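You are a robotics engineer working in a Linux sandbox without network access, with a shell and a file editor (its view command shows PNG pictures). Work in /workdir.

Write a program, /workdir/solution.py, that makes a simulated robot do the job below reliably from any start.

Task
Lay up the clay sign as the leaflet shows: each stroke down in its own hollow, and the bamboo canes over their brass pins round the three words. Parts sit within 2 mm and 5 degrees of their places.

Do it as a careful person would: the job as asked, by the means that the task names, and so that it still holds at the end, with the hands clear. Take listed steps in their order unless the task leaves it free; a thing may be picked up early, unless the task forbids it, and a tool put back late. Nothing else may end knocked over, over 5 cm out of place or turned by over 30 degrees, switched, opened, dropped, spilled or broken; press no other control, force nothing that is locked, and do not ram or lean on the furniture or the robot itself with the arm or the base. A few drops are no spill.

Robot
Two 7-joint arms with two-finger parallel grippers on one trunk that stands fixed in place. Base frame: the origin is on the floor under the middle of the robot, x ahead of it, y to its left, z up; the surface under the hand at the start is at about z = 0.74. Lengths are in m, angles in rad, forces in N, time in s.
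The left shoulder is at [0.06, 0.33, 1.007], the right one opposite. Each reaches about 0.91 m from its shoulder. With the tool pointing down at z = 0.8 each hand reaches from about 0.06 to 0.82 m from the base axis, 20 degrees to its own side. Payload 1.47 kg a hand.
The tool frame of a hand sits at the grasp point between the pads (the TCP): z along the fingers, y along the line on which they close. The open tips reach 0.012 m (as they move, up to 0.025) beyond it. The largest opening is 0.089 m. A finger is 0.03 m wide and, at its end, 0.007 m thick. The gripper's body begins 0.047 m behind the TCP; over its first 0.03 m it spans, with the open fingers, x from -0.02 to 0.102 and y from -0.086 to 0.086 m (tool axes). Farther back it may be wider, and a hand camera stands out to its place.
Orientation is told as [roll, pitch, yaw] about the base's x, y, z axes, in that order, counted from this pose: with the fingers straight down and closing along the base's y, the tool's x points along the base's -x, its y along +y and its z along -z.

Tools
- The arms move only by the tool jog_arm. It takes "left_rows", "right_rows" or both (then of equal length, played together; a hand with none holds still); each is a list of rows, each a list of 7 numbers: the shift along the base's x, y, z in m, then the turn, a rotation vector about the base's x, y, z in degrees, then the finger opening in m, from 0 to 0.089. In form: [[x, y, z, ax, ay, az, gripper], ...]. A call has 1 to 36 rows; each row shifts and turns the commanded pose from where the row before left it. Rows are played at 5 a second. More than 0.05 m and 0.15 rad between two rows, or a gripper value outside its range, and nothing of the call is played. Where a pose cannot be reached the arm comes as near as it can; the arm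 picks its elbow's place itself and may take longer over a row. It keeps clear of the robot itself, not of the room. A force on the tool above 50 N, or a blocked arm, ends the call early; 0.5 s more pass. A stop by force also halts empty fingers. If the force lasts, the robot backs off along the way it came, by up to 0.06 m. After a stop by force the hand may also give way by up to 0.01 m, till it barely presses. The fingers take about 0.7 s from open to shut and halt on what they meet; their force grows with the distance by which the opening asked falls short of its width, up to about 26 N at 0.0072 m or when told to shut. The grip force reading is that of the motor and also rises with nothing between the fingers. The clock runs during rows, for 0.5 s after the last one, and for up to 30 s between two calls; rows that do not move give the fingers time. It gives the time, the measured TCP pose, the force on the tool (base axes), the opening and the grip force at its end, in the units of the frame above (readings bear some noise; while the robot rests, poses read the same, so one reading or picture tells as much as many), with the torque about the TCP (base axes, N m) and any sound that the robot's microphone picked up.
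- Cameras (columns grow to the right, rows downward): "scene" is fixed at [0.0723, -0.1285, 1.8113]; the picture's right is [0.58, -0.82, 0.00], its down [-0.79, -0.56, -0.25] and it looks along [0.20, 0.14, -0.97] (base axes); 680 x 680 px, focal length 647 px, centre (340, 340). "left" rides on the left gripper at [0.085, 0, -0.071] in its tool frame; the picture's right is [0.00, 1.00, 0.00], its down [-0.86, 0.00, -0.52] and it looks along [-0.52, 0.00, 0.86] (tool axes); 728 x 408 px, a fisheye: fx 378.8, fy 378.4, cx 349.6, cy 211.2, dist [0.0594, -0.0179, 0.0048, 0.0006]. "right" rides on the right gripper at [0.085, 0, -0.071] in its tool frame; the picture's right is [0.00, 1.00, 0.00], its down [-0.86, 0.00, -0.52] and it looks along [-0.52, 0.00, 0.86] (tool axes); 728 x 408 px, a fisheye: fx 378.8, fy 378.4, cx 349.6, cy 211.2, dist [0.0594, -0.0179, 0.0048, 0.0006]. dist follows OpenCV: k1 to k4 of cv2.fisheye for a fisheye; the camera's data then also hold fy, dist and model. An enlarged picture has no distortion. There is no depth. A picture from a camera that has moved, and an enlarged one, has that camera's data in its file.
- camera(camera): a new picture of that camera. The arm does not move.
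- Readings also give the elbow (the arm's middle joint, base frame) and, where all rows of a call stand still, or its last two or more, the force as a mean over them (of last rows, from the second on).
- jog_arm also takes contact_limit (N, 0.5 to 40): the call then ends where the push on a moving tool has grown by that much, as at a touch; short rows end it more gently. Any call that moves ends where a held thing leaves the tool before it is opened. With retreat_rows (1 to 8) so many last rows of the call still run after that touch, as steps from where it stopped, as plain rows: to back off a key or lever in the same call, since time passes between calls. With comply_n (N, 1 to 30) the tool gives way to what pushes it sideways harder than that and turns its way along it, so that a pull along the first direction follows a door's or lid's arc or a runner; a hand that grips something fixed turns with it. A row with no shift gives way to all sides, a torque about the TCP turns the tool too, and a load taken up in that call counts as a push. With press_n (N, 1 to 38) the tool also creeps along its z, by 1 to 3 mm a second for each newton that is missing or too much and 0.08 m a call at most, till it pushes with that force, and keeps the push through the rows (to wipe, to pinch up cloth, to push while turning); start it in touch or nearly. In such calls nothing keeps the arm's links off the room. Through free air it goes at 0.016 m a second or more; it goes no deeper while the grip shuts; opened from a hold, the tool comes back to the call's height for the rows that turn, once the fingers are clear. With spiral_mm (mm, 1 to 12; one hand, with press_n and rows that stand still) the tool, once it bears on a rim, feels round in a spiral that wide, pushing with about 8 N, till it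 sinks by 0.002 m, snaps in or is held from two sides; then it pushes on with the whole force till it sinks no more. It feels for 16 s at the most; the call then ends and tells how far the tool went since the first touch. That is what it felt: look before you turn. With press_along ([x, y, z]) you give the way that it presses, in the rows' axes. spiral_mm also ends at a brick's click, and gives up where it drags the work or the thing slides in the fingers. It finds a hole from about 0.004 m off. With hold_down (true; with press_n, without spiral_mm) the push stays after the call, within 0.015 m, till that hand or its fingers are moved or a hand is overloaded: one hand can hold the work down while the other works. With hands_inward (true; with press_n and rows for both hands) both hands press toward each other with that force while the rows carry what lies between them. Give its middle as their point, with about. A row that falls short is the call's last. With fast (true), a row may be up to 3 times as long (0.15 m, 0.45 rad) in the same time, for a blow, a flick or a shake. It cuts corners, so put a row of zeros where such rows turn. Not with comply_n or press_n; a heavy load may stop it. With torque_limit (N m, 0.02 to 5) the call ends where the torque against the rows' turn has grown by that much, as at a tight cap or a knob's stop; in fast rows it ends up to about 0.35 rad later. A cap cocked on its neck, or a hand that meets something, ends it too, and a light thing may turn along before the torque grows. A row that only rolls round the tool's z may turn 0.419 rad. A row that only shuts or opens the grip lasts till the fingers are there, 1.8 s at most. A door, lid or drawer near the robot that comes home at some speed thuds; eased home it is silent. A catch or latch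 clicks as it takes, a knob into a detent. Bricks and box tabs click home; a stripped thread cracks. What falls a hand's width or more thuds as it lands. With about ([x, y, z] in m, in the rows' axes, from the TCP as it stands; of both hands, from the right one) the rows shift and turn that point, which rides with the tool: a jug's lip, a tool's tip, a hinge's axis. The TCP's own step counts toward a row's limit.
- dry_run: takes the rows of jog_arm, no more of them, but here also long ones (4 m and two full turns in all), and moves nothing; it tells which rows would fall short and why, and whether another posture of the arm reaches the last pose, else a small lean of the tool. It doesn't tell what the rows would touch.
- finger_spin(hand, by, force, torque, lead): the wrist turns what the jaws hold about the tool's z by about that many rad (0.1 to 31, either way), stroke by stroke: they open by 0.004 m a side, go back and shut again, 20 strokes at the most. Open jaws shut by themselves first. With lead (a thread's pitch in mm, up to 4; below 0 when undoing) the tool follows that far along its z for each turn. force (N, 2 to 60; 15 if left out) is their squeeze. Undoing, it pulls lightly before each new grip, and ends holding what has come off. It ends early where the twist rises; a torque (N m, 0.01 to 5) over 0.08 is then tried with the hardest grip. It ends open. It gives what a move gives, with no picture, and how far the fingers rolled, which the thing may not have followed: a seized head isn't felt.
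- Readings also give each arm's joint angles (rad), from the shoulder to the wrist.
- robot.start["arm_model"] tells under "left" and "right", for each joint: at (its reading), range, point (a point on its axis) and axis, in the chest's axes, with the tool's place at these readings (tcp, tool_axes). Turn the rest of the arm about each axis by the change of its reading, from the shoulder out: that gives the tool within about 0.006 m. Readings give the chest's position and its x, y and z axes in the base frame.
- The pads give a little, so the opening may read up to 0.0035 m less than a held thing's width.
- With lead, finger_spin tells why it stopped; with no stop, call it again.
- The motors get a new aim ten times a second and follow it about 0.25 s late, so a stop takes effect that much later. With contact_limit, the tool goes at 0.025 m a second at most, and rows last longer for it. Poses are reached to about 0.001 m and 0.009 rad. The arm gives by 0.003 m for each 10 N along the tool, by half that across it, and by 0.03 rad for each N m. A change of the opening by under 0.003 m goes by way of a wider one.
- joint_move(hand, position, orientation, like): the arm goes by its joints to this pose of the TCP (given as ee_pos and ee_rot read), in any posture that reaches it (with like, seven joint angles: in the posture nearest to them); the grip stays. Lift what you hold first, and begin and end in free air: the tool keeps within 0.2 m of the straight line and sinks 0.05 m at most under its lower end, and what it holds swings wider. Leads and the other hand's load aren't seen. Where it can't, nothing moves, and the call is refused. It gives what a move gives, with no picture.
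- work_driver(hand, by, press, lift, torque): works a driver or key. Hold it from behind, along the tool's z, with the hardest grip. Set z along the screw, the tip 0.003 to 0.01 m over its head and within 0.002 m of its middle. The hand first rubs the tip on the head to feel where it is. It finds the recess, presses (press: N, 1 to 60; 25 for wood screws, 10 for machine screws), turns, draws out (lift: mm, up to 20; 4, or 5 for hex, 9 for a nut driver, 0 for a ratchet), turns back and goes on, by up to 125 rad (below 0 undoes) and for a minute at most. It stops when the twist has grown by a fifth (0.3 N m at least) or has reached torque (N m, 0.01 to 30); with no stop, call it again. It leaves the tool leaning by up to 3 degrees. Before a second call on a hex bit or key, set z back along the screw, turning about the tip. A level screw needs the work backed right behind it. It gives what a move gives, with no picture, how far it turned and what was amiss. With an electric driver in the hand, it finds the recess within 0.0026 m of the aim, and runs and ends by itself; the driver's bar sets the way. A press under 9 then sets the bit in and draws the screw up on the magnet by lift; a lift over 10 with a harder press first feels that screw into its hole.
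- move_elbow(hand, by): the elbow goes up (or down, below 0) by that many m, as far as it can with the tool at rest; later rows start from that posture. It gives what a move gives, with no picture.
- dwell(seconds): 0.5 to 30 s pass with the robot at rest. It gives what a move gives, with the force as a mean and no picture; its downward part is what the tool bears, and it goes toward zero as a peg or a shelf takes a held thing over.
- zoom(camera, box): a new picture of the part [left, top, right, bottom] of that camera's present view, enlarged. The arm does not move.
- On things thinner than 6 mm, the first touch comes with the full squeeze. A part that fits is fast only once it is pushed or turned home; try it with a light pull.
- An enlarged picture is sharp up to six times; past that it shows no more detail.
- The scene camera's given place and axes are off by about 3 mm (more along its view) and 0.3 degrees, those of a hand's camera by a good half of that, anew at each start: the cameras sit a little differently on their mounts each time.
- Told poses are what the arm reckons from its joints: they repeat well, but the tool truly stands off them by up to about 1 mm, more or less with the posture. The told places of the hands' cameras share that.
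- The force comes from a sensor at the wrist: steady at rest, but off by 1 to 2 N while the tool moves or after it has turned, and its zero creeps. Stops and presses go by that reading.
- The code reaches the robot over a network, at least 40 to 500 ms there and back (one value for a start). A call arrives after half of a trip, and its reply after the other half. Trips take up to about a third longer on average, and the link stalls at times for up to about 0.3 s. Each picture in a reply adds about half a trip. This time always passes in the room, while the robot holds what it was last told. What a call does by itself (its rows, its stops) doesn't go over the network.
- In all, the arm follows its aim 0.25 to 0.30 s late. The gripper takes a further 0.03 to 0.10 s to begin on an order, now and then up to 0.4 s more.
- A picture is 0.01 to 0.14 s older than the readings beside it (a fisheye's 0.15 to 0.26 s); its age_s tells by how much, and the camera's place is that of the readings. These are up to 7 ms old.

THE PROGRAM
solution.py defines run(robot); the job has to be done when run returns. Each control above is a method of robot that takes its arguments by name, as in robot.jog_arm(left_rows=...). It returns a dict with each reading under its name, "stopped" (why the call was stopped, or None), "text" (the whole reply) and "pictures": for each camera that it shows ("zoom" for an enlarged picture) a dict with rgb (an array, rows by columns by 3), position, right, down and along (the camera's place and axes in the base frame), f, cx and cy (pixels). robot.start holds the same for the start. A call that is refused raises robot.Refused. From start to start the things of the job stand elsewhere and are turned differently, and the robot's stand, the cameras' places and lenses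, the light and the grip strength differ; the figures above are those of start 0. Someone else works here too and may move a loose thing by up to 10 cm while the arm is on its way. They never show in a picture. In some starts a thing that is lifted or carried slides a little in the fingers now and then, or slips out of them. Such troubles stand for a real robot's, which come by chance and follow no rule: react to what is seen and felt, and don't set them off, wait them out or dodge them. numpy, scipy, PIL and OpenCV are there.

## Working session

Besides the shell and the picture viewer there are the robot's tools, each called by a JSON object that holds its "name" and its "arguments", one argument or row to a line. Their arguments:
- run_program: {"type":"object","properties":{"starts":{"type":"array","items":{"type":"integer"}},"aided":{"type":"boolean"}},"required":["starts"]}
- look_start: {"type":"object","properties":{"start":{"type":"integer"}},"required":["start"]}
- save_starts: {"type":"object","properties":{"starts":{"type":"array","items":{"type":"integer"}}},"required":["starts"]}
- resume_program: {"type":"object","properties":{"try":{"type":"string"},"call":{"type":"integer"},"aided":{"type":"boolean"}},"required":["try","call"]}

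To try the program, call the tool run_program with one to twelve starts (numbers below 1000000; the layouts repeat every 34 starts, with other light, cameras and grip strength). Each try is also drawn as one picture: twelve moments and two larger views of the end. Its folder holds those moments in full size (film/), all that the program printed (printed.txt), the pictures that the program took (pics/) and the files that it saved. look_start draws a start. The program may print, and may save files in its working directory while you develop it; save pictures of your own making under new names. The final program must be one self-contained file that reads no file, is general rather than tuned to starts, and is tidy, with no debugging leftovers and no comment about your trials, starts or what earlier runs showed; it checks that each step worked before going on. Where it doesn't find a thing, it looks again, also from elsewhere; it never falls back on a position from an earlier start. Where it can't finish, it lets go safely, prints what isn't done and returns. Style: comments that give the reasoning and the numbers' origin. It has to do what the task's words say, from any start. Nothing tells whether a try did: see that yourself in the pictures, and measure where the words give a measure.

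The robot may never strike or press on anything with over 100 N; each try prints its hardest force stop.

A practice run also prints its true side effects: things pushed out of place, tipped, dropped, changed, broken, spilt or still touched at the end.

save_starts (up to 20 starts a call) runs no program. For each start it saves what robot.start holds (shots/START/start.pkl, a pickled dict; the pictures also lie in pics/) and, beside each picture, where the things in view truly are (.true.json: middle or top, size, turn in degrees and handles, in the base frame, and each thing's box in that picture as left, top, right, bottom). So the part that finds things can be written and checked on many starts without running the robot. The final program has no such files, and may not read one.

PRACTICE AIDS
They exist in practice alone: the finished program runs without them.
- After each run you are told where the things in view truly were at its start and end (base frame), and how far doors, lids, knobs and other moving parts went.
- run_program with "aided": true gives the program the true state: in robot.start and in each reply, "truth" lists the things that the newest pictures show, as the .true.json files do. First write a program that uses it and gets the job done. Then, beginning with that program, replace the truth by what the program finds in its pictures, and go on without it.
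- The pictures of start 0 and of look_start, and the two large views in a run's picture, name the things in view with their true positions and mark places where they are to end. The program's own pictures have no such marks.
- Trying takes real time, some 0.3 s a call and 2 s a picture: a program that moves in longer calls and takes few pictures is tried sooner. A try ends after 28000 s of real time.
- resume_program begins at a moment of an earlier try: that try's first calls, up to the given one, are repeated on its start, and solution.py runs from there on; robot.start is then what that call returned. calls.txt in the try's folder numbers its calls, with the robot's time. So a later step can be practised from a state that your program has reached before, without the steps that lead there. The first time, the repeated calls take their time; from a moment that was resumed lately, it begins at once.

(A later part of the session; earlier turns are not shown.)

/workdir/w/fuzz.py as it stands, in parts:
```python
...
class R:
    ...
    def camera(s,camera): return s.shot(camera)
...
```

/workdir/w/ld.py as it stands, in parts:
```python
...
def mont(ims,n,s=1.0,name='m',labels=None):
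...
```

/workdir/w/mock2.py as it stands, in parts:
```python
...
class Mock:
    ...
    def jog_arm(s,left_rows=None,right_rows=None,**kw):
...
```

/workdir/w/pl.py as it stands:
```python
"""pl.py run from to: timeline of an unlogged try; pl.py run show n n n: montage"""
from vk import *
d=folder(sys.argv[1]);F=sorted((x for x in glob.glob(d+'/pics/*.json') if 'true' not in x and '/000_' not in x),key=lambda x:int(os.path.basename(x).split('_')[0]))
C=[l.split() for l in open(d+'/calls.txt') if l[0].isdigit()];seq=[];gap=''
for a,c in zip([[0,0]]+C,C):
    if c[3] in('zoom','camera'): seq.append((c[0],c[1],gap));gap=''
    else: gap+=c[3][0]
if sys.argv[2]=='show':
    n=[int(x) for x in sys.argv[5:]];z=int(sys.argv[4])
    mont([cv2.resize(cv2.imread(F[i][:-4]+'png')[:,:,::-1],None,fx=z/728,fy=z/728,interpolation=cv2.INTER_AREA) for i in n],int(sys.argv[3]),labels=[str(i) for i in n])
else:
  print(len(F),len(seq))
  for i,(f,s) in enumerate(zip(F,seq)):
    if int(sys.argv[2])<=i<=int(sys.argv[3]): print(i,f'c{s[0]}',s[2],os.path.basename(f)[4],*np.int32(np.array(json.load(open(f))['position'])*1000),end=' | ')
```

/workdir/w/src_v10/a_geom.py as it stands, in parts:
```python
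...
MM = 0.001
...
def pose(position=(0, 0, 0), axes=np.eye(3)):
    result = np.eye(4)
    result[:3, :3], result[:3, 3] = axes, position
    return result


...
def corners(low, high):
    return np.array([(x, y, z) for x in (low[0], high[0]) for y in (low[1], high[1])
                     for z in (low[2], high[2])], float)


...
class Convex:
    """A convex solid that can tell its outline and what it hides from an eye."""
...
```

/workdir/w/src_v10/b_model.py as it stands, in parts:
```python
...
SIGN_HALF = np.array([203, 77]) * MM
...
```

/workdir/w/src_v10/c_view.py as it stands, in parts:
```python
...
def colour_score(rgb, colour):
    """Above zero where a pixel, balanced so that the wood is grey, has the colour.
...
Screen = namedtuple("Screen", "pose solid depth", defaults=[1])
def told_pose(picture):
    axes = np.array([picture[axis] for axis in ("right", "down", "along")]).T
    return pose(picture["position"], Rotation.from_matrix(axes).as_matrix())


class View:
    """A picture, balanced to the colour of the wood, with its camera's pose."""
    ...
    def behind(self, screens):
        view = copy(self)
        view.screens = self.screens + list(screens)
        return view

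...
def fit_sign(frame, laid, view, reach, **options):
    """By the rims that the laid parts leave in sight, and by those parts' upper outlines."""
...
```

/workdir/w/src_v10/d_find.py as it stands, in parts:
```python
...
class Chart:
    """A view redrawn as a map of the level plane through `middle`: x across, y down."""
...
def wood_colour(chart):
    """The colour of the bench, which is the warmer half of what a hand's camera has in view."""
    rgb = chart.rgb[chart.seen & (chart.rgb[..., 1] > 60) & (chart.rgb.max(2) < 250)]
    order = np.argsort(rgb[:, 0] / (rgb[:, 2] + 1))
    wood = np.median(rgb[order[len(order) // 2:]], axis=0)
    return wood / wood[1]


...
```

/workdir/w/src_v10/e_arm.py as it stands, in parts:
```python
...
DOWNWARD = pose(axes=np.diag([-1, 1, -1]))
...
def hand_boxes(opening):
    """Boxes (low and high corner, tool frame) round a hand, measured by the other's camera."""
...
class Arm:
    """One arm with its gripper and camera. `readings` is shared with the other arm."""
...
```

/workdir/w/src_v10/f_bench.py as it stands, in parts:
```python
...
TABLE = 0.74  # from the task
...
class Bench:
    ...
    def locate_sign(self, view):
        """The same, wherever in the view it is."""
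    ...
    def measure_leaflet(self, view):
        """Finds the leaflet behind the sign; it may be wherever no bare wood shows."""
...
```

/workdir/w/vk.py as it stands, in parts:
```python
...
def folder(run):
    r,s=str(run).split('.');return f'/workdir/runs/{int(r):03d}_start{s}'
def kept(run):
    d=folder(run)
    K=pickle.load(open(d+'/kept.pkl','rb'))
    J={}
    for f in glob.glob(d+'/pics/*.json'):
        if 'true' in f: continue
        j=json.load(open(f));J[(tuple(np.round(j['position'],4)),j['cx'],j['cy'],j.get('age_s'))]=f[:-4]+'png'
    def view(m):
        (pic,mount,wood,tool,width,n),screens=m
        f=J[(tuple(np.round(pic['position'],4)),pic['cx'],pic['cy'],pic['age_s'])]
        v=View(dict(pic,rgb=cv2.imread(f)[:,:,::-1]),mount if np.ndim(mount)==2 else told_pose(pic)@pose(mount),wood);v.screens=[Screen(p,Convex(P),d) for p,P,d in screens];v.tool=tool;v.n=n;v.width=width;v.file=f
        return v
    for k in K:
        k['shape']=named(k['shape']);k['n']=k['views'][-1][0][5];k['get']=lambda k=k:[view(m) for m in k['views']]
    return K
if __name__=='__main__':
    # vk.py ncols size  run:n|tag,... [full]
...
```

```bash
cd /workdir/w; export OMP_NUM_THREADS=1 OPENBLAS_NUM_THREADS=1; cat core.py | head -20 | cut -c1-200; cat > lf.py <<'E'
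"""Replays the sign and leaflet measurement of unlogged tries."""
from vk import *
import core
def pics(d): return sorted((x for x in glob.glob(d+'/pics/*.json') if 'true' not in x and '/000_' not in x),key=lambda x:int(os.path.basename(x).split('_')[0]))
def load(f,wood=np.ones(3)):
    j=json.load(open(f));return View(dict(j,rgb=cv2.imread(f[:-4]+'png')[:,:,::-1]),told_pose(j),wood)
def replay(d):
    F=pics(d);W=[f for f in F if 'zoom' not in f];wood={}
    for f in W[:2]: wood[f.split('_')[-1]]=wood_colour(Chart(load(f),np.array([.5,0,TABLE]),.4,4*MM))
    b=Bench();i=2
    while not b.locate_sign(load(W[i],wood[W[i].split('_')[-1]])): i+=1
    v=load(W[i+1],wood[W[i+1].split('_')[-1]])
    tool=pose(v.eye-(-.085,0,.071))@DOWNWARD
    v=v.behind([Screen(tool,Convex(corners(l-.5*MM,h+.5*MM))) for l,h in hand_boxes(.01)[:-2]])
    b.measure_leaflet(v);return b,v
if __name__=='__main__':
    ims=[]
    for a in sys.argv[1:]:
        b,v=replay(folder(a));x,y,_=b.sign[:3,3];print(a,(b.leaflet.front-x)/MM,(b.leaflet.middle-y)/MM)
        c=Chart(v,np.array([x+SIGN_HALF[1]+.06,y,TABLE]),(.06,.3),2*MM);w=(colour_score(c.rgb,'white')>0)&c.seen
        print(w.sum(0)[:30],c.seen.sum(0)[:30])
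        im=np.uint8(np.clip(np.hstack([c.rgb,np.dstack([w*255,w*255,c.seen*255])]),0,255)).transpose(1,0,2)[::-1,::-1]
        ims+=[np.uint8(np.clip(v.rgb,0,255)),cv2.resize(im,None,fx=2.4,fy=2.4)]
    mont(ims,2)
E
python lf.py 45.177083
```

```text
import glob
for f in sorted(glob.glob('/workdir/w/src/*.py')): exec(compile(open(f).read(),f,'exec'))
exec(open('/workdir/w/devlog.py').read())
np.set_printoptions(suppress=True,linewidth=200,precision=2)
from ld import load,mont
def show(T): return np.r_[T[:3,3]*1000,Rotation.from_matrix(T[:3,:3]).as_euler('xyz',degrees=True)]
def draw(v,shape,frame,reach=0.5*MM,crop=True,size=500,wood=None):
    im=np.clip(v.rgb,0,255).astype(np.uint8).copy()
    P,N,G=part_gaps(shape,frame,v,reach) if isinstance(shape,Shape) else rim_gaps(frame,v,reach)
    if not len(P): return cv2.resize(im,(size,size))
    u=v.project(P);um=v.project(P+N*np.nan_to_num(G)[:,None])
    c=(u.min(0)+u.max(0))/2;r=np.ptp(u,axis=0).max()/2*1.15+8
    if not crop: c=v.size/2;r=v.size.max()/2
    s=size/2/r;M=np.array([[s,0,size/2-s*c[0]],[0,s,size/2-s*c[1]]])
    im=cv2.warpAffine(im,M,(size,size),flags=cv2.INTER_CUBIC)
    for a,b,g in zip(u*s+M[:,2],um*s+M[:,2],G):
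        cv2.circle(im,tuple(np.int32(a*16)),18,(255,0,255) if np.isnan(g) else (255,255,255),-1,cv2.LINE_AA,4)
        if np.isfinite(g): cv2.circle(im,tuple(np.int32(b*16)),14,(255,140,0),-1,cv2.LINE_AA,4)
    return im
def wood_of(pic):
45.177083 72.99999999999984 -0.9948993711992038
[155 135   2   0   0   0   0   0   0   0   0   0   0   0   0   0   0   0   0   0   0   0   0 213 215 216 217 218 218 220] [301 301 301 301 301 301 301 301 301 301 301 301 301 301 301 301 301 301 301 301 301 301 301 301 301 301 301 301 301 301]
```

View /workdir/w/m.png

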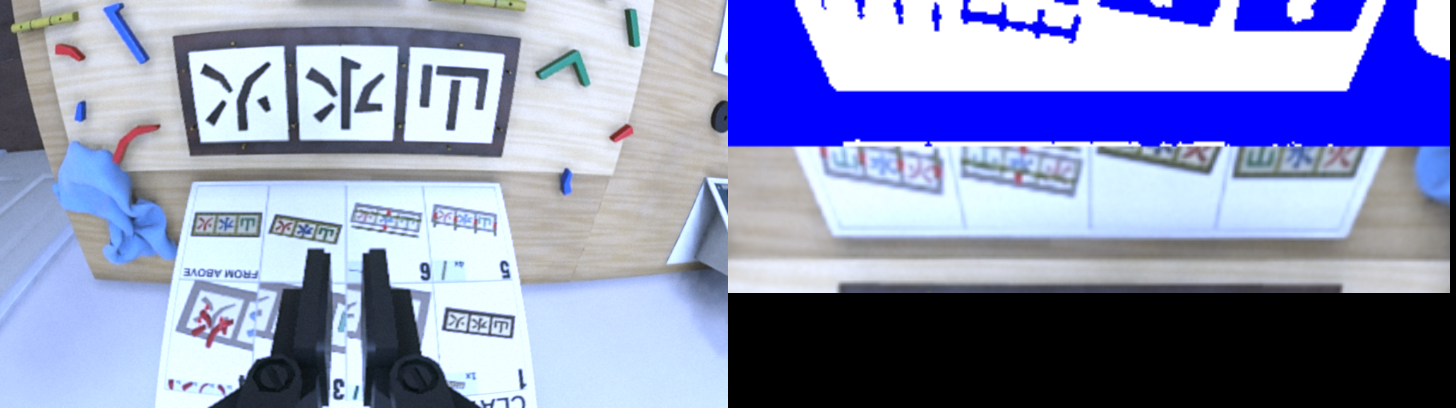

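```bash
cd /workdir/w; export OMP_NUM_THREADS=1 OPENBLAS_NUM_THREADS=1; cat > lf2.py <<'E'
from lf import *
out=[]
for d in sorted(glob.glob('../runs/*_start*')):
    if int(d.split('/')[-1][:3]) not in (15,21,22,24,25,30,44,45): continue
    try: b,v=replay(d)
    except Exception as e: print(d,repr(e)[:60]);continue
    out.append((d.split('/')[-1],b.sign,v))
    x,y,_=b.sign[:3,3]
    c=Chart(v,np.array([x+SIGN_HALF[1]+.06,y,TABLE]),(.06,.3),2*MM);w=((colour_score(c.rgb,'white')>0)&c.seen).sum(0)
    print(f"{(b.leaflet.front-x)/MM:.0f}:{w[:3].max()}/{w[4:18].max()}/{w[26:32].min()}",end=' ')
pickle.dump(out,open('leaflets.pkl','wb'))
E
python lf2.py; echo; python pl.py 045.703034 108 150; echo; python pl.py 045.499983 104 128
```

```text
117:28/0/216 121:0/6/221 117:18/15/216 119:11/0/217 119:24/0/217 117:0/0/218 121:0/7/225 119:0/0/218 119:1/0/217 119:4/0/216 121:0/0/206 117:0/0/218 95:13/226/226 117:18/0/168 117:0/0/217 119:80/0/166 117:30/0/217 121:1/0/215 119:0/0/214 117:10/0/216 117:18/12/216 117:1/0/218 121:106/0/218 123:12/6/220 119:25/0/217 117:80/0/217 117:107/0/216 119:10/0/217 119:35/16/217 121:0/0/215 119:0/1/166 117:29/0/221 119:0/0/215 123:0/0/213 117:0/0/217 119:41/0/169 117:63/0/217 117:0/2/216 119:0/0/218 117:0/0/217 121:0/0/213 115:0/0/217 119:0/0/215 121:31/0/214 119:0/0/215 117:4/0/217 117:0/0/215 117:0/0/215 117:14/0/217 117:1/0/215 117:30/0/217 119:10/0/217 115:76/0/216 113:0/0/218 121:0/0/217 123:1/0/214 117:84/0/217 115:2/0/215 121:0/0/214 115:42/0/215 119:0/5/220 113:16/0/215 119:0/0/214 117:0/0/216 117:3/0/216 117:31/0/217 117:56/15/216 125:15/0/204 117:17/0/216 117:0/0/217 119:16/0/216 117:55/0/217 121:120/0/215 117:29/0/217 119:38/0/218 119:0/0/166 121:76/0/216 119:51/0/217 117:0/0/215 119:0/0/215 117:18/13/215 117:0/0/213 115:0/5/216 115:12/0/215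 73:155/0/217 117:0/0/215 121:69/8/220 115:99/0/216 117:0/0/216 117:0/0/215 121:0/6/225 117:0/0/215 115:0/0/215 115:64/0/169 119:73/0/218 115:18/0/217 
145 145
108 c384 jjjjj z 661 409 887 | 109 c391 jjjjjj z 625 487 900 | 110 c393 j z 385 161 888 | 111 c395 j z 464 196 887 | 112 c401 jjjjj z 656 281 891 | 113 c408 jjjjjj z 621 359 902 | 114 c413 jjmj z 207 226 889 | 115 c415 j z 285 260 888 | 116 c421 jjjjj z 628 153 889 | 117 c428 jjjjjj z 604 70 901 | 118 c430 j z 436 -249 891 | 119 c432 j z 408 -170 892 | 120 c438 jjjjj z 636 29 889 | 121 c445 jjjjjj z 601 105 901 | 122 c450 jmjj z 343 240 892 | 123 c452 j z 429 235 889 | 124 c454 j z 330 273 890 | 125 c456 j z 416 267 890 | 126 c463 jjjjjj l 391 503 1190 | 127 c465 j l 515 209 1190 | 128 c466  z 515 210 1190 | 129 c470 jmj z 303 382 893 | 130 c472 j z 371 433 889 | 131 c478 jjjjj z 599 319 899 | 132 c485 jjjjjj z 521 282 900 | 133 c489 jmj z 237 278 890 | 134 c491 j z 317 308 889 | 135 c497 jjjjj z 473 310 899 | 136 c504 jjjjjj z 395 277 899 | 137 c506 j l 642 211 1032 | 138 c507  z 642 211 1032 | 139 c509 j z 624 181 900 | 140 c511 j z 574 252 898 | 141 c512  z 574 252 898 | 142 c514 j z 674 190 897 | 143 c516 j z 629 116 897 | 144 c517  z 629 116 897 | 
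246 246
104 c338 j z 358 42 889 | 105 c344 jjjjj z 593 222 886 | 106 c351 jjjjjj z 563 302 899 | 107 c353 j z 279 -39 888 | 108 c355 j z 359 -68 888 | 109 c361 jjjjj z 561 96 888 | 110 c368 jjjjjj z 528 175 900 | 111 c370 j z 132 -172 885 | 112 c372 j z 212 -203 886 | 113 c380 jjjjjjj z 491 -153 854 | 114 c382 j z 551 -96 853 | 115 c391 jjjjjjjj z 566 -30 886 | 116 c398 jjjjjj z 535 -111 901 | 117 c403 jmjj l 453 158 1191 | 118 c404  z 453 158 1191 | 119 c406 j z 235 91 894 | 120 c408 j z 316 62 891 | 121 c414 jjjjj z 539 58 897 | 122 c421 jjjjjj z 459 87 900 | 123 c424 jj z 269 211 897 | 124 c426 j z 189 240 887 | 125 c428 j z 129 177 887 | 126 c430 j z 210 206 887 | 127 c438 jjjjjjj l 56 121 1189 | 128 c439  z 56 121 1189 | 
```

```bash
cd /workdir/w; export OMP_NUM_THREADS=1 OPENBLAS_NUM_THREADS=1; python pl.py 045.703034 show 3 520 122 123 125 127 129 130
```

```text
(no output)
```

View /workdir/w/m.png

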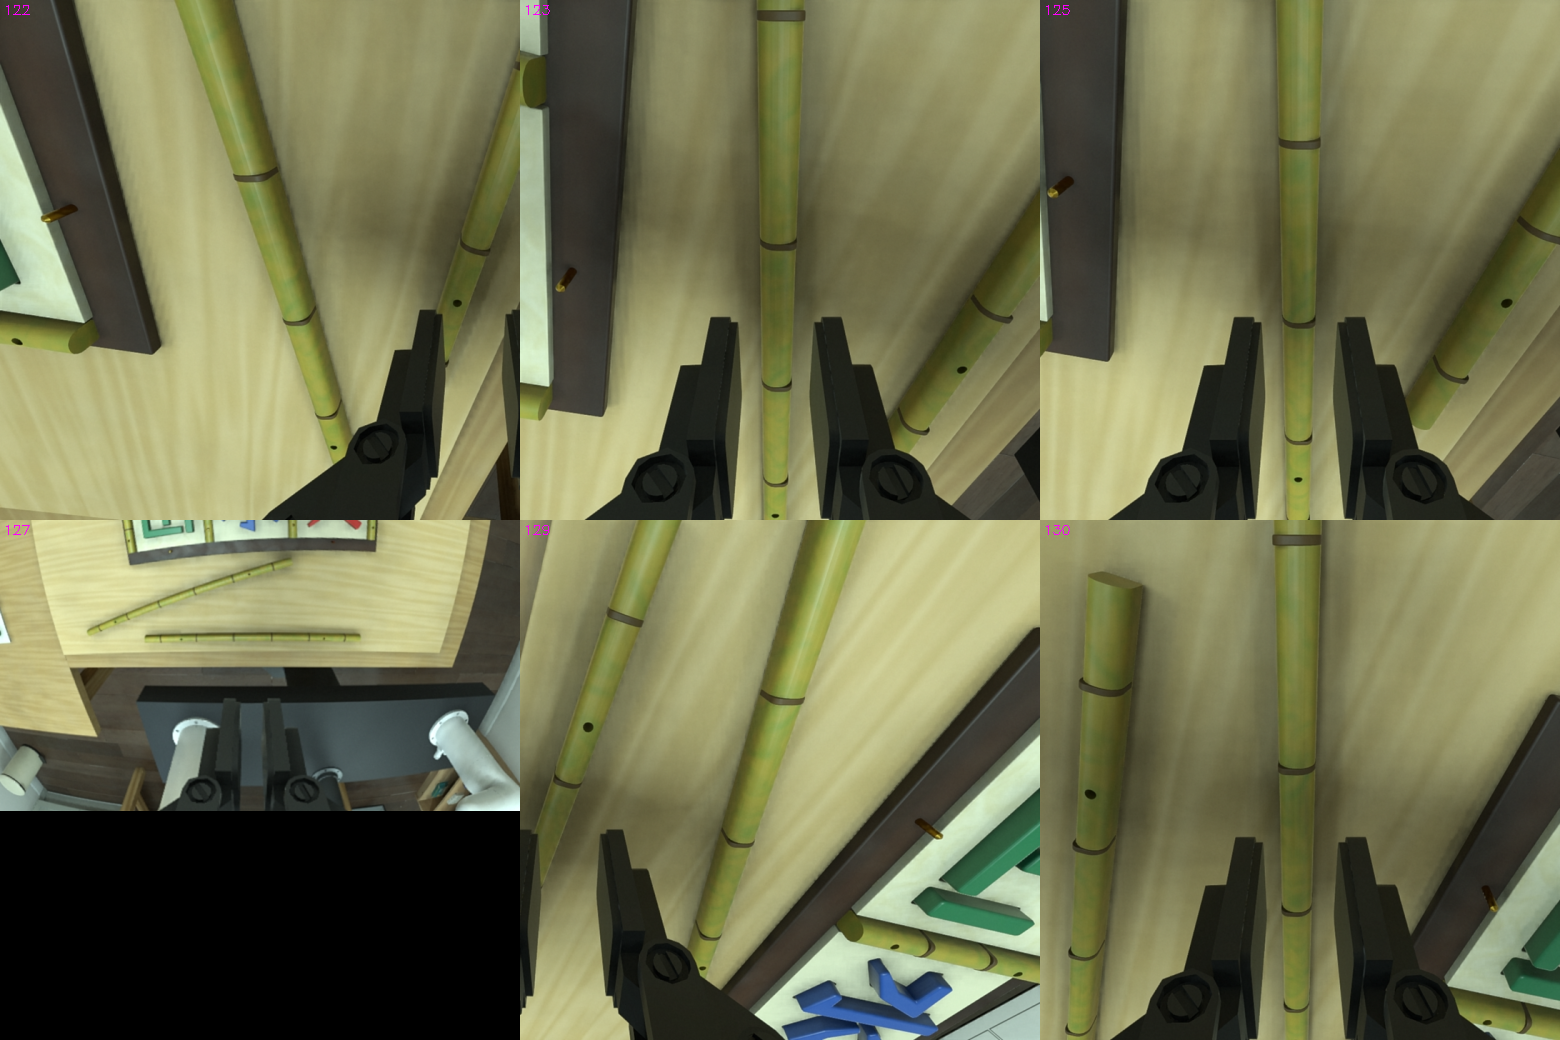

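```bash
cd /workdir/w; export OMP_NUM_THREADS=1 OPENBLAS_NUM_THREADS=1; cat > sg.py <<'E'
"""Follows the sign through the pictures of an unlogged try."""
from lf import *
d=folder(sys.argv[1]);b,v=replay(d);first=b.sign.copy();F=pics(d)
wood=wood_colour(Chart(load(F[0]),np.array([.5,0,TABLE]),.4,4*MM))
for i,f in enumerate(F):
    j=json.load(open(f))
    if j['position'][2]<1.05 and (abs(np.array(j['position'][:2])-first[:2,3])<(.15,.25)).all():
        v=load(f,wood);fit=fit_sign(b.sign,[],v,4*MM,spread=((3*MM,3*MM,1*MM),(0,0,.02)))
        print(i,f'{fit.agreement:.1f}',end=' | ')
E
python sg.py 45.703034; echo; python pl.py 045.703034 44 62
```

```text
30 0.9 | 31 1.0 | 34 0.8 | 35 1.0 | 42 0.0 | 43 0.0 | 44 0.9 | 45 0.9 | 50 0.8 | 51 1.0 | 60 0.3 | 63 0.7 | 65 0.8 | 66 0.3 | 67 0.2 | 70 0.2 | 71 0.1 | 72 0.1 | 73 0.3 | 76 0.2 | 77 0.3 | 80 0.2 | 81 0.2 | 84 0.2 | 85 0.2 | 88 0.2 | 92 0.2 | 93 0.3 | 94 0.3 | 95 0.3 | 96 0.4 | 97 0.3 | 98 0.2 | 100 0.5 | 108 0.2 | 110 0.2 | 111 0.1 | 112 0.2 | 113 0.1 | 116 0.1 | 117 0.0 | 120 0.1 | 121 0.0 | 123 0.0 | 125 0.0 | 131 0.1 | 132 0.1 | 135 0.1 | 136 0.3 | 137 0.0 | 138 0.0 | 139 0.3 | 140 0.1 | 141 0.0 | 143 0.0 | 144 0.1 | 
145 145
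44 c139 jjjjjmj z 603 301 886 | 45 c146 jjjjjj z 573 220 902 | 46 c150 jmj z 201 625 875 | 47 c152 j z 264 576 876 | 48 c163 jjjjjjjjjj z 595 516 892 | 49 c165 j z 527 570 893 | 50 c173 jjjjjmj z 609 212 887 | 51 c180 jjjjjj z 553 146 899 | 52 c184 jmj z 308 -217 893 | 53 c186 j z 390 -193 890 | 54 c194 jjjjjjj r 334 -280 1191 | 55 c195  z 334 -280 1191 | 56 c196  z 334 -280 1191 | 57 c197  z 334 -280 1191 | 58 c202 jjmj z 285 -209 903 | 59 c204 j z 368 -186 904 | 60 c210 jjjjj z 649 209 888 | 61 c213 jj l 678 211 1190 | 62 c219 jjjjj z 335 225 914 | 
```

```bash
cd /workdir/w; export OMP_NUM_THREADS=1 OPENBLAS_NUM_THREADS=1; awk 'NR>=180 && NR<=213 {printf "%s:%s%.1f ", $1, substr($4,1,1), $2-p} {p=$2}' ../runs/045_start703034/calls.txt; echo; python pl.py 045.703034 62 68; python pl.py 045.703034 show 3 480 51 54 59 60 61 63 64 65 66
```

```text
180:z0.1 181:j3.8 182:m1.3 183:j1.0 184:z0.3 185:j1.9 186:z0.1 187:j3.2 188:j2.5 189:j1.2 190:j1.4 191:j1.2 192:j4.1 193:j2.5 194:c0.1 195:z0.5 196:z0.4 197:z0.5 198:j3.5 199:j4.3 200:m0.9 201:j1.0 202:z0.1 203:j1.9 204:z0.1 205:j3.8 206:j2.6 207:j1.3 208:j1.4 209:j3.3 210:z0.1 211:j1.1 212:j2.5 213:c0.1 
145 145
62 c219 jjjjj z 335 225 914 | 63 c221 j z 417 255 914 | 64 c223 j z 323 207 893 | 65 c225 j z 398 250 893 | 66 c231 jjjjj z 585 220 888 | 67 c238 jjjjjj z 550 298 901 | 68 c240 j z 715 572 887 | 
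```

View /workdir/w/m.png

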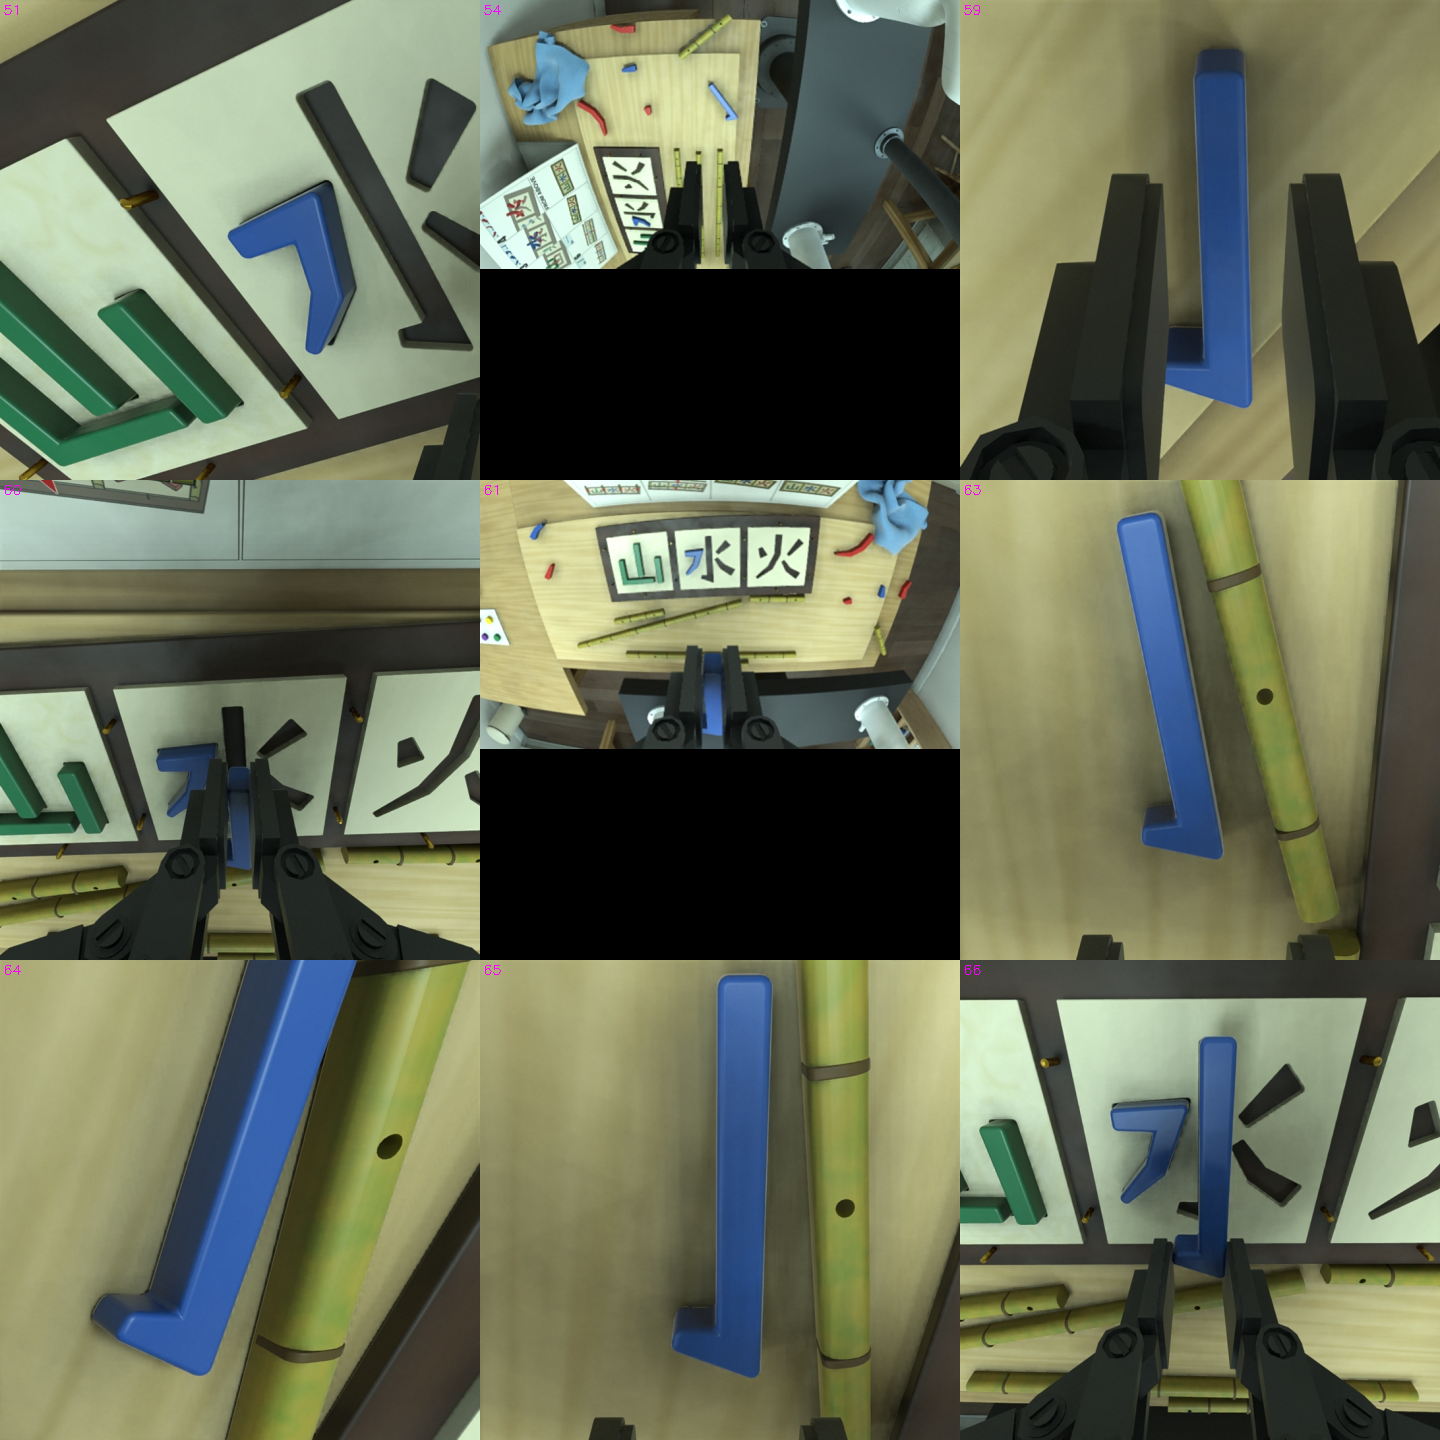

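```bash
cd /workdir/w; export OMP_NUM_THREADS=1 OPENBLAS_NUM_THREADS=1; python - <<'E'
from lf import *
F=pics(folder('45.703034'));S=pickle.load(open('/workdir/shots/1/start.pkl','rb'))
a=Arm(None,'left',S)
for i in (58,59,60):
    T=told_pose(json.load(open(F[i])))
    j=json.load(open(F[i]));print(i,np.array(j['position'])*1000,np.array(j['right']),np.array(j['along']))
E
cat > ../solution.py <<'E'
def run(robot):
    s = robot.start
    print(s["stopped"], s["left_ee_pos"], s["left_ee_rot"], s["left_joint angles"], s["left_elbow"], s["left_gripper_width"])
    robot.camera(camera="scene")
    raise SystemError("diagnostic only")
E
```

```text
58 [ 285.7 -209.2  903.9] [-0.83 -0.56 -0.03] [-0.21  0.36 -0.91]
59 [ 368.4 -186.8  904.6] [-0.83 -0.56 -0.02] [-0.21  0.35 -0.91]
60 [649.  209.7 888.3] [-0. -1. -0.] [-0.51  0.01 -0.86]
```

{"name": "resume_program", "arguments": {
  "try": "045_start703034",
  "call": 208
}}

```text
start 703034: the program crashed; ended at 329 s after 1 calls; force stops 0; side effects: stroke blue hooked is still touched; picture: runs/046_start703034/film.png
truly, at the start (base frame, m): three-square sign middle [0.525, 0.21, 0.756], turned -90.0 degrees; long straight green stroke middle [0.466, 0.542, 0.753], turned -107.0 degrees; angled green stroke middle [0.419, 0.476, 0.753], turned 41.0 degrees; short straight green stroke middle [0.278, 0.356, 0.751], turned 156.0 degrees; hooked blue stroke middle [0.315, -0.092, 0.753], turned -143.0 degrees; angled blue stroke middle [0.278, 0.467, 0.751], turned 4.0 degrees; short blue stroke middle [0.485, -0.169, 0.753], turned 144.0 degrees; curved blue stroke middle [0.614, 0.548, 0.753], turned 170.0 degrees; drop red stroke middle [0.46, -0.084, 0.753], turned -10.0 degrees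; short red stroke middle [0.527, 0.54, 0.753], turned 93.0 degrees; long curved red stroke middle [0.58, -0.069, 0.753], turned -125.0 degrees; curved red stroke middle [0.49, -0.242, 0.747], turned -149.0 degrees; short bamboo cane middle [0.41, 0.355, 0.753], turned -90.0 degrees; short bamboo cane middle [0.29, 0.176, 0.753], turned -88.0 degrees; short bamboo cane middle [0.41, 0.065, 0.753], turned -90.0 degrees; short bamboo cane middle [0.338, -0.2, 0.752], turned 56.0 degrees
truly, at the end (base frame, m): three-square sign middle [0.525, 0.21, 0.756], turned -90.0 degrees; long straight green stroke middle [0.535, 0.336, 0.76], turned -90.0 degrees; angled green stroke middle [0.514, 0.343, 0.76], turned -90.0 degrees; short straight green stroke middle [0.513, 0.301, 0.76], turned -90.0 degrees; hooked blue stroke middle [0.317, -0.095, 0.803], turned -145.0 degrees; angled blue stroke middle [0.523, 0.235, 0.76], turned -91.0 degrees; short blue stroke middle [0.484, -0.167, 0.753], turned 145.0 degrees; curved blue stroke middle [0.614, 0.548, 0.753], turned 170.0 degrees; drop red stroke middle [0.46, -0.083, 0.753], turned -10.0 degrees; short red stroke middle [0.527, 0.54, 0.753], turned 93.0 degrees; long curved red stroke middle [0.581, -0.067, 0.753], turned -124.0 degrees; curved red stroke middle [0.49, -0.242, 0.747], turned -149.0 degrees; short bamboo cane middle [0.41, 0.355, 0.753], turned -90.0 degrees; short bamboo cane middle [0.29, 0.176, 0.753], turned -88.0 degrees; short bamboo cane middle [0.409, 0.066, 0.753], turned -90.0 degrees; short bamboo cane middle [0.347, -0.221, 0.75], turned 39.0 degrees
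None [0.3355, -0.1313, 0.8245] [-0.002, 0.0, 2.185] [0.576, 0.45, 0.496, 1.941, -0.291, 0.82, 0.276] [0.1879, 0.217, 1.2509] 0.0105
Traceback (most recent call last):
  File "solution.py", line 5, in run
    raise SystemError("diagnostic only")
SystemError: diagnostic only
```

```bash
cd /workdir/w; cat > ../solution.py <<'E'
import numpy as np
def run(robot):
    s = robot.start
    d = np.array([0.564, 0.2097, 0.8173]) - s["left_ee_pos"]
    n = 11
    row = [*(d / n), 0, 0, (180 - 125.2) / n, 0]
    s = robot.jog_arm(left_rows=[[float(v) for v in row]] * n + [[0] * 7] * 2)
    print(s["stopped"], s["left_ee_pos"], s["left_ee_rot"], s["left_joint angles"], s["left_elbow"], s["left_gripper_width"], s["time"])
    robot.camera(camera="scene")
    raise SystemError("diagnostic only")
E
```

```text
(no output)
```

{"name": "resume_program", "arguments": {
  "try": "045_start703034",
  "call": 208
}}

```text
start 703034: the program crashed; ended at 332 s after 2 calls; force stops 0; side effects: stroke blue hooked is still touched; picture: runs/047_start703034/film.png
truly, at the start (base frame, m): three-square sign middle [0.525, 0.21, 0.756], turned -90.0 degrees; long straight green stroke middle [0.466, 0.542, 0.753], turned -107.0 degrees; angled green stroke middle [0.419, 0.476, 0.753], turned 41.0 degrees; short straight green stroke middle [0.278, 0.356, 0.751], turned 156.0 degrees; hooked blue stroke middle [0.315, -0.092, 0.753], turned -143.0 degrees; angled blue stroke middle [0.278, 0.467, 0.751], turned 4.0 degrees; short blue stroke middle [0.485, -0.169, 0.753], turned 144.0 degrees; curved blue stroke middle [0.614, 0.548, 0.753], turned 170.0 degrees; drop red stroke middle [0.46, -0.084, 0.753], turned -10.0 degrees; short red stroke middle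 [0.527, 0.54, 0.753], turned 93.0 degrees; long curved red stroke middle [0.58, -0.069, 0.753], turned -125.0 degrees; curved red stroke middle [0.49, -0.242, 0.747], turned -149.0 degrees; short bamboo cane middle [0.41, 0.355, 0.753], turned -90.0 degrees; short bamboo cane middle [0.29, 0.176, 0.753], turned -88.0 degrees; short bamboo cane middle [0.41, 0.065, 0.753], turned -90.0 degrees; short bamboo cane middle [0.338, -0.2, 0.752], turned 56.0 degrees
truly, at the end (base frame, m): three-square sign middle [0.531, 0.212, 0.756], turned -89.0 degrees; long straight green stroke middle [0.538, 0.338, 0.76], turned -89.0 degrees; angled green stroke middle [0.516, 0.345, 0.76], turned -89.0 degrees; short straight green stroke middle [0.516, 0.303, 0.76], turned -89.0 degrees; hooked blue stroke middle [0.522, 0.216, 0.78], turned -89.0 degrees; angled blue stroke middle [0.528, 0.237, 0.761], turned -90.0 degrees; short blue stroke middle [0.485, -0.167, 0.754], turned 145.0 degrees; curved blue stroke middle [0.614, 0.549, 0.753], turned 170.0 degrees; drop red stroke middle [0.461, -0.082, 0.754], turned -10.0 degrees; short red stroke middle [0.527, 0.54, 0.753], turned 93.0 degrees; long curved red stroke middle [0.582, -0.067, 0.754], turned -124.0 degrees; curved red stroke middle [0.49, -0.242, 0.747], turned -149.0 degrees; short bamboo cane middle [0.444, 0.367, 0.753], turned -89.0 degrees; short bamboo cane middle [0.291, 0.176, 0.754], turned -88.0 degrees; short bamboo cane middle [0.451, 0.08, 0.754], turned -89.0 degrees; short bamboo cane middle [0.348, -0.223, 0.75], turned 37.0 degrees
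None [0.5645, 0.2105, 0.8165] [-0.002, 0.002, -3.14] [0.091, 0.367, 0.15, 2.032, -0.082, 0.747, 0.293] [0.212, 0.3081, 1.2617] 0.0105 331.9
Traceback (most recent call last):
  File "solution.py", line 10, in run
    raise SystemError("diagnostic only")
SystemError: diagnostic only
```

```bash
cd /workdir/w; sed -i 's/s = robot.jog_arm(left_rows=\[\[float/s = robot.jog_arm(left_rows=[[0, 0, 0.05, 0, 0, 0, 0]] * 2 + [[float/' ../solution.py; grep jog_arm ../solution.py
```

```text
    s = robot.jog_arm(left_rows=[[0, 0, 0.05, 0, 0, 0, 0]] * 2 + [[float(v) for v in row]] * n + [[0] * 7] * 2)
```

{"name": "resume_program", "arguments": {
  "try": "045_start703034",
  "call": 208
}}

```text
start 703034: the program crashed; ended at 331 s after 2 calls; force stops 0; side effects: none; picture: runs/048_start703034/film.png
truly, at the start (base frame, m): three-square sign middle [0.525, 0.21, 0.756], turned -90.0 degrees; long straight green stroke middle [0.466, 0.542, 0.753], turned -107.0 degrees; angled green stroke middle [0.419, 0.476, 0.753], turned 41.0 degrees; short straight green stroke middle [0.278, 0.356, 0.751], turned 156.0 degrees; hooked blue stroke middle [0.315, -0.092, 0.753], turned -143.0 degrees; angled blue stroke middle [0.278, 0.467, 0.751], turned 4.0 degrees; short blue stroke middle [0.485, -0.169, 0.753], turned 144.0 degrees; curved blue stroke middle [0.614, 0.548, 0.753], turned 170.0 degrees; drop red stroke middle [0.46, -0.084, 0.753], turned -10.0 degrees; short red stroke middle [0.527, 0.54, 0.753], turned 93.0 degrees; long curved red stroke middle [0.58, -0.069, 0.753], turned -125.0 degrees; curved red stroke middle [0.49, -0.242, 0.747], turned -149.0 degrees; short bamboo cane middle [0.41, 0.355, 0.753], turned -90.0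 degrees; short bamboo cane middle [0.29, 0.176, 0.753], turned -88.0 degrees; short bamboo cane middle [0.41, 0.065, 0.753], turned -90.0 degrees; short bamboo cane middle [0.338, -0.2, 0.752], turned 56.0 degrees
truly, at the end (base frame, m): three-square sign middle [0.525, 0.21, 0.756], turned -90.0 degrees; long straight green stroke middle [0.535, 0.336, 0.76], turned -90.0 degrees; angled green stroke middle [0.514, 0.343, 0.76], turned -90.0 degrees; short straight green stroke middle [0.513, 0.301, 0.76], turned -90.0 degrees; hooked blue stroke middle [0.363, -0.153, 0.753], turned -162.0 degrees; angled blue stroke middle [0.523, 0.235, 0.76], turned -91.0 degrees; short blue stroke middle [0.484, -0.167, 0.753], turned 145.0 degrees; curved blue stroke middle [0.614, 0.548, 0.753], turned 170.0 degrees; drop red stroke middle [0.46, -0.083, 0.753], turned -10.0 degrees; short red stroke middle [0.527, 0.54, 0.753], turned 93.0 degrees; long curved red stroke middle [0.581, -0.067, 0.753], turned -124.0 degrees; curved red stroke middle [0.49, -0.242, 0.747], turned -149.0 degrees; short bamboo cane middle [0.41, 0.355, 0.753], turned -90.0 degrees; short bamboo cane middle [0.409, 0.066, 0.753], turned -90.0 degrees; short bamboo cane middle [0.352, -0.229, 0.747], turned 28.0 degrees; long bamboo cane middle [0.363, 0.214, 0.753], turned -90.0 degrees
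stopped in row 7 (left hand): the held thing left the tool; the commanded pose is now the measured one [0.4092, -0.0221, 0.9233] [-0.005, 0.007, 2.499] [0.37, 0.14, 0.442, 2.018, -0.079, 0.991, 0.208] [0.1341, 0.2769, 1.2912] 0.0 330.6
Traceback (most recent call last):
  File "solution.py", line 10, in run
    raise SystemError("diagnostic only")
SystemError: diagnostic only
```

```bash
cd /workdir/w; export OMP_NUM_THREADS=1 OPENBLAS_NUM_THREADS=1; cp solution_v10.py ../solution.py; awk 'NR>=422 && NR<=442 {printf "%s:%s%.1f ", $1, substr($4,1,1), $2-p} {p=$2}' ../runs/045_start499983/calls.txt; echo; python pl.py 045.499983 127 136; python pl.py 045.499983 show 3 480 117 124 126 127 128 129
```

```text
422:j3.7 423:j4.8 424:z0.2 425:j2.1 426:z0.3 427:j4.2 428:z0.2 429:j2.1 430:z0.2 431:j4.6 432:j2.7 433:j1.4 434:j1.7 435:j1.4 436:j4.2 437:j4.5 438:c0.2 439:z0.9 440:j4.4 441:z0.3 442:j2.0 
246 246
127 c438 jjjjjjj l 56 121 1189 | 128 c439  z 56 121 1189 | 129 c441 j z 161 83 903 | 130 c443 j z 240 54 888 | 131 c446 jj l 225 292 1190 | 132 c448 j l 450 156 1191 | 133 c449  z 450 156 1191 | 134 c450  z 450 156 1191 | 135 c452 j l 474 651 1190 | 136 c453  z 474 651 1190 | 
```

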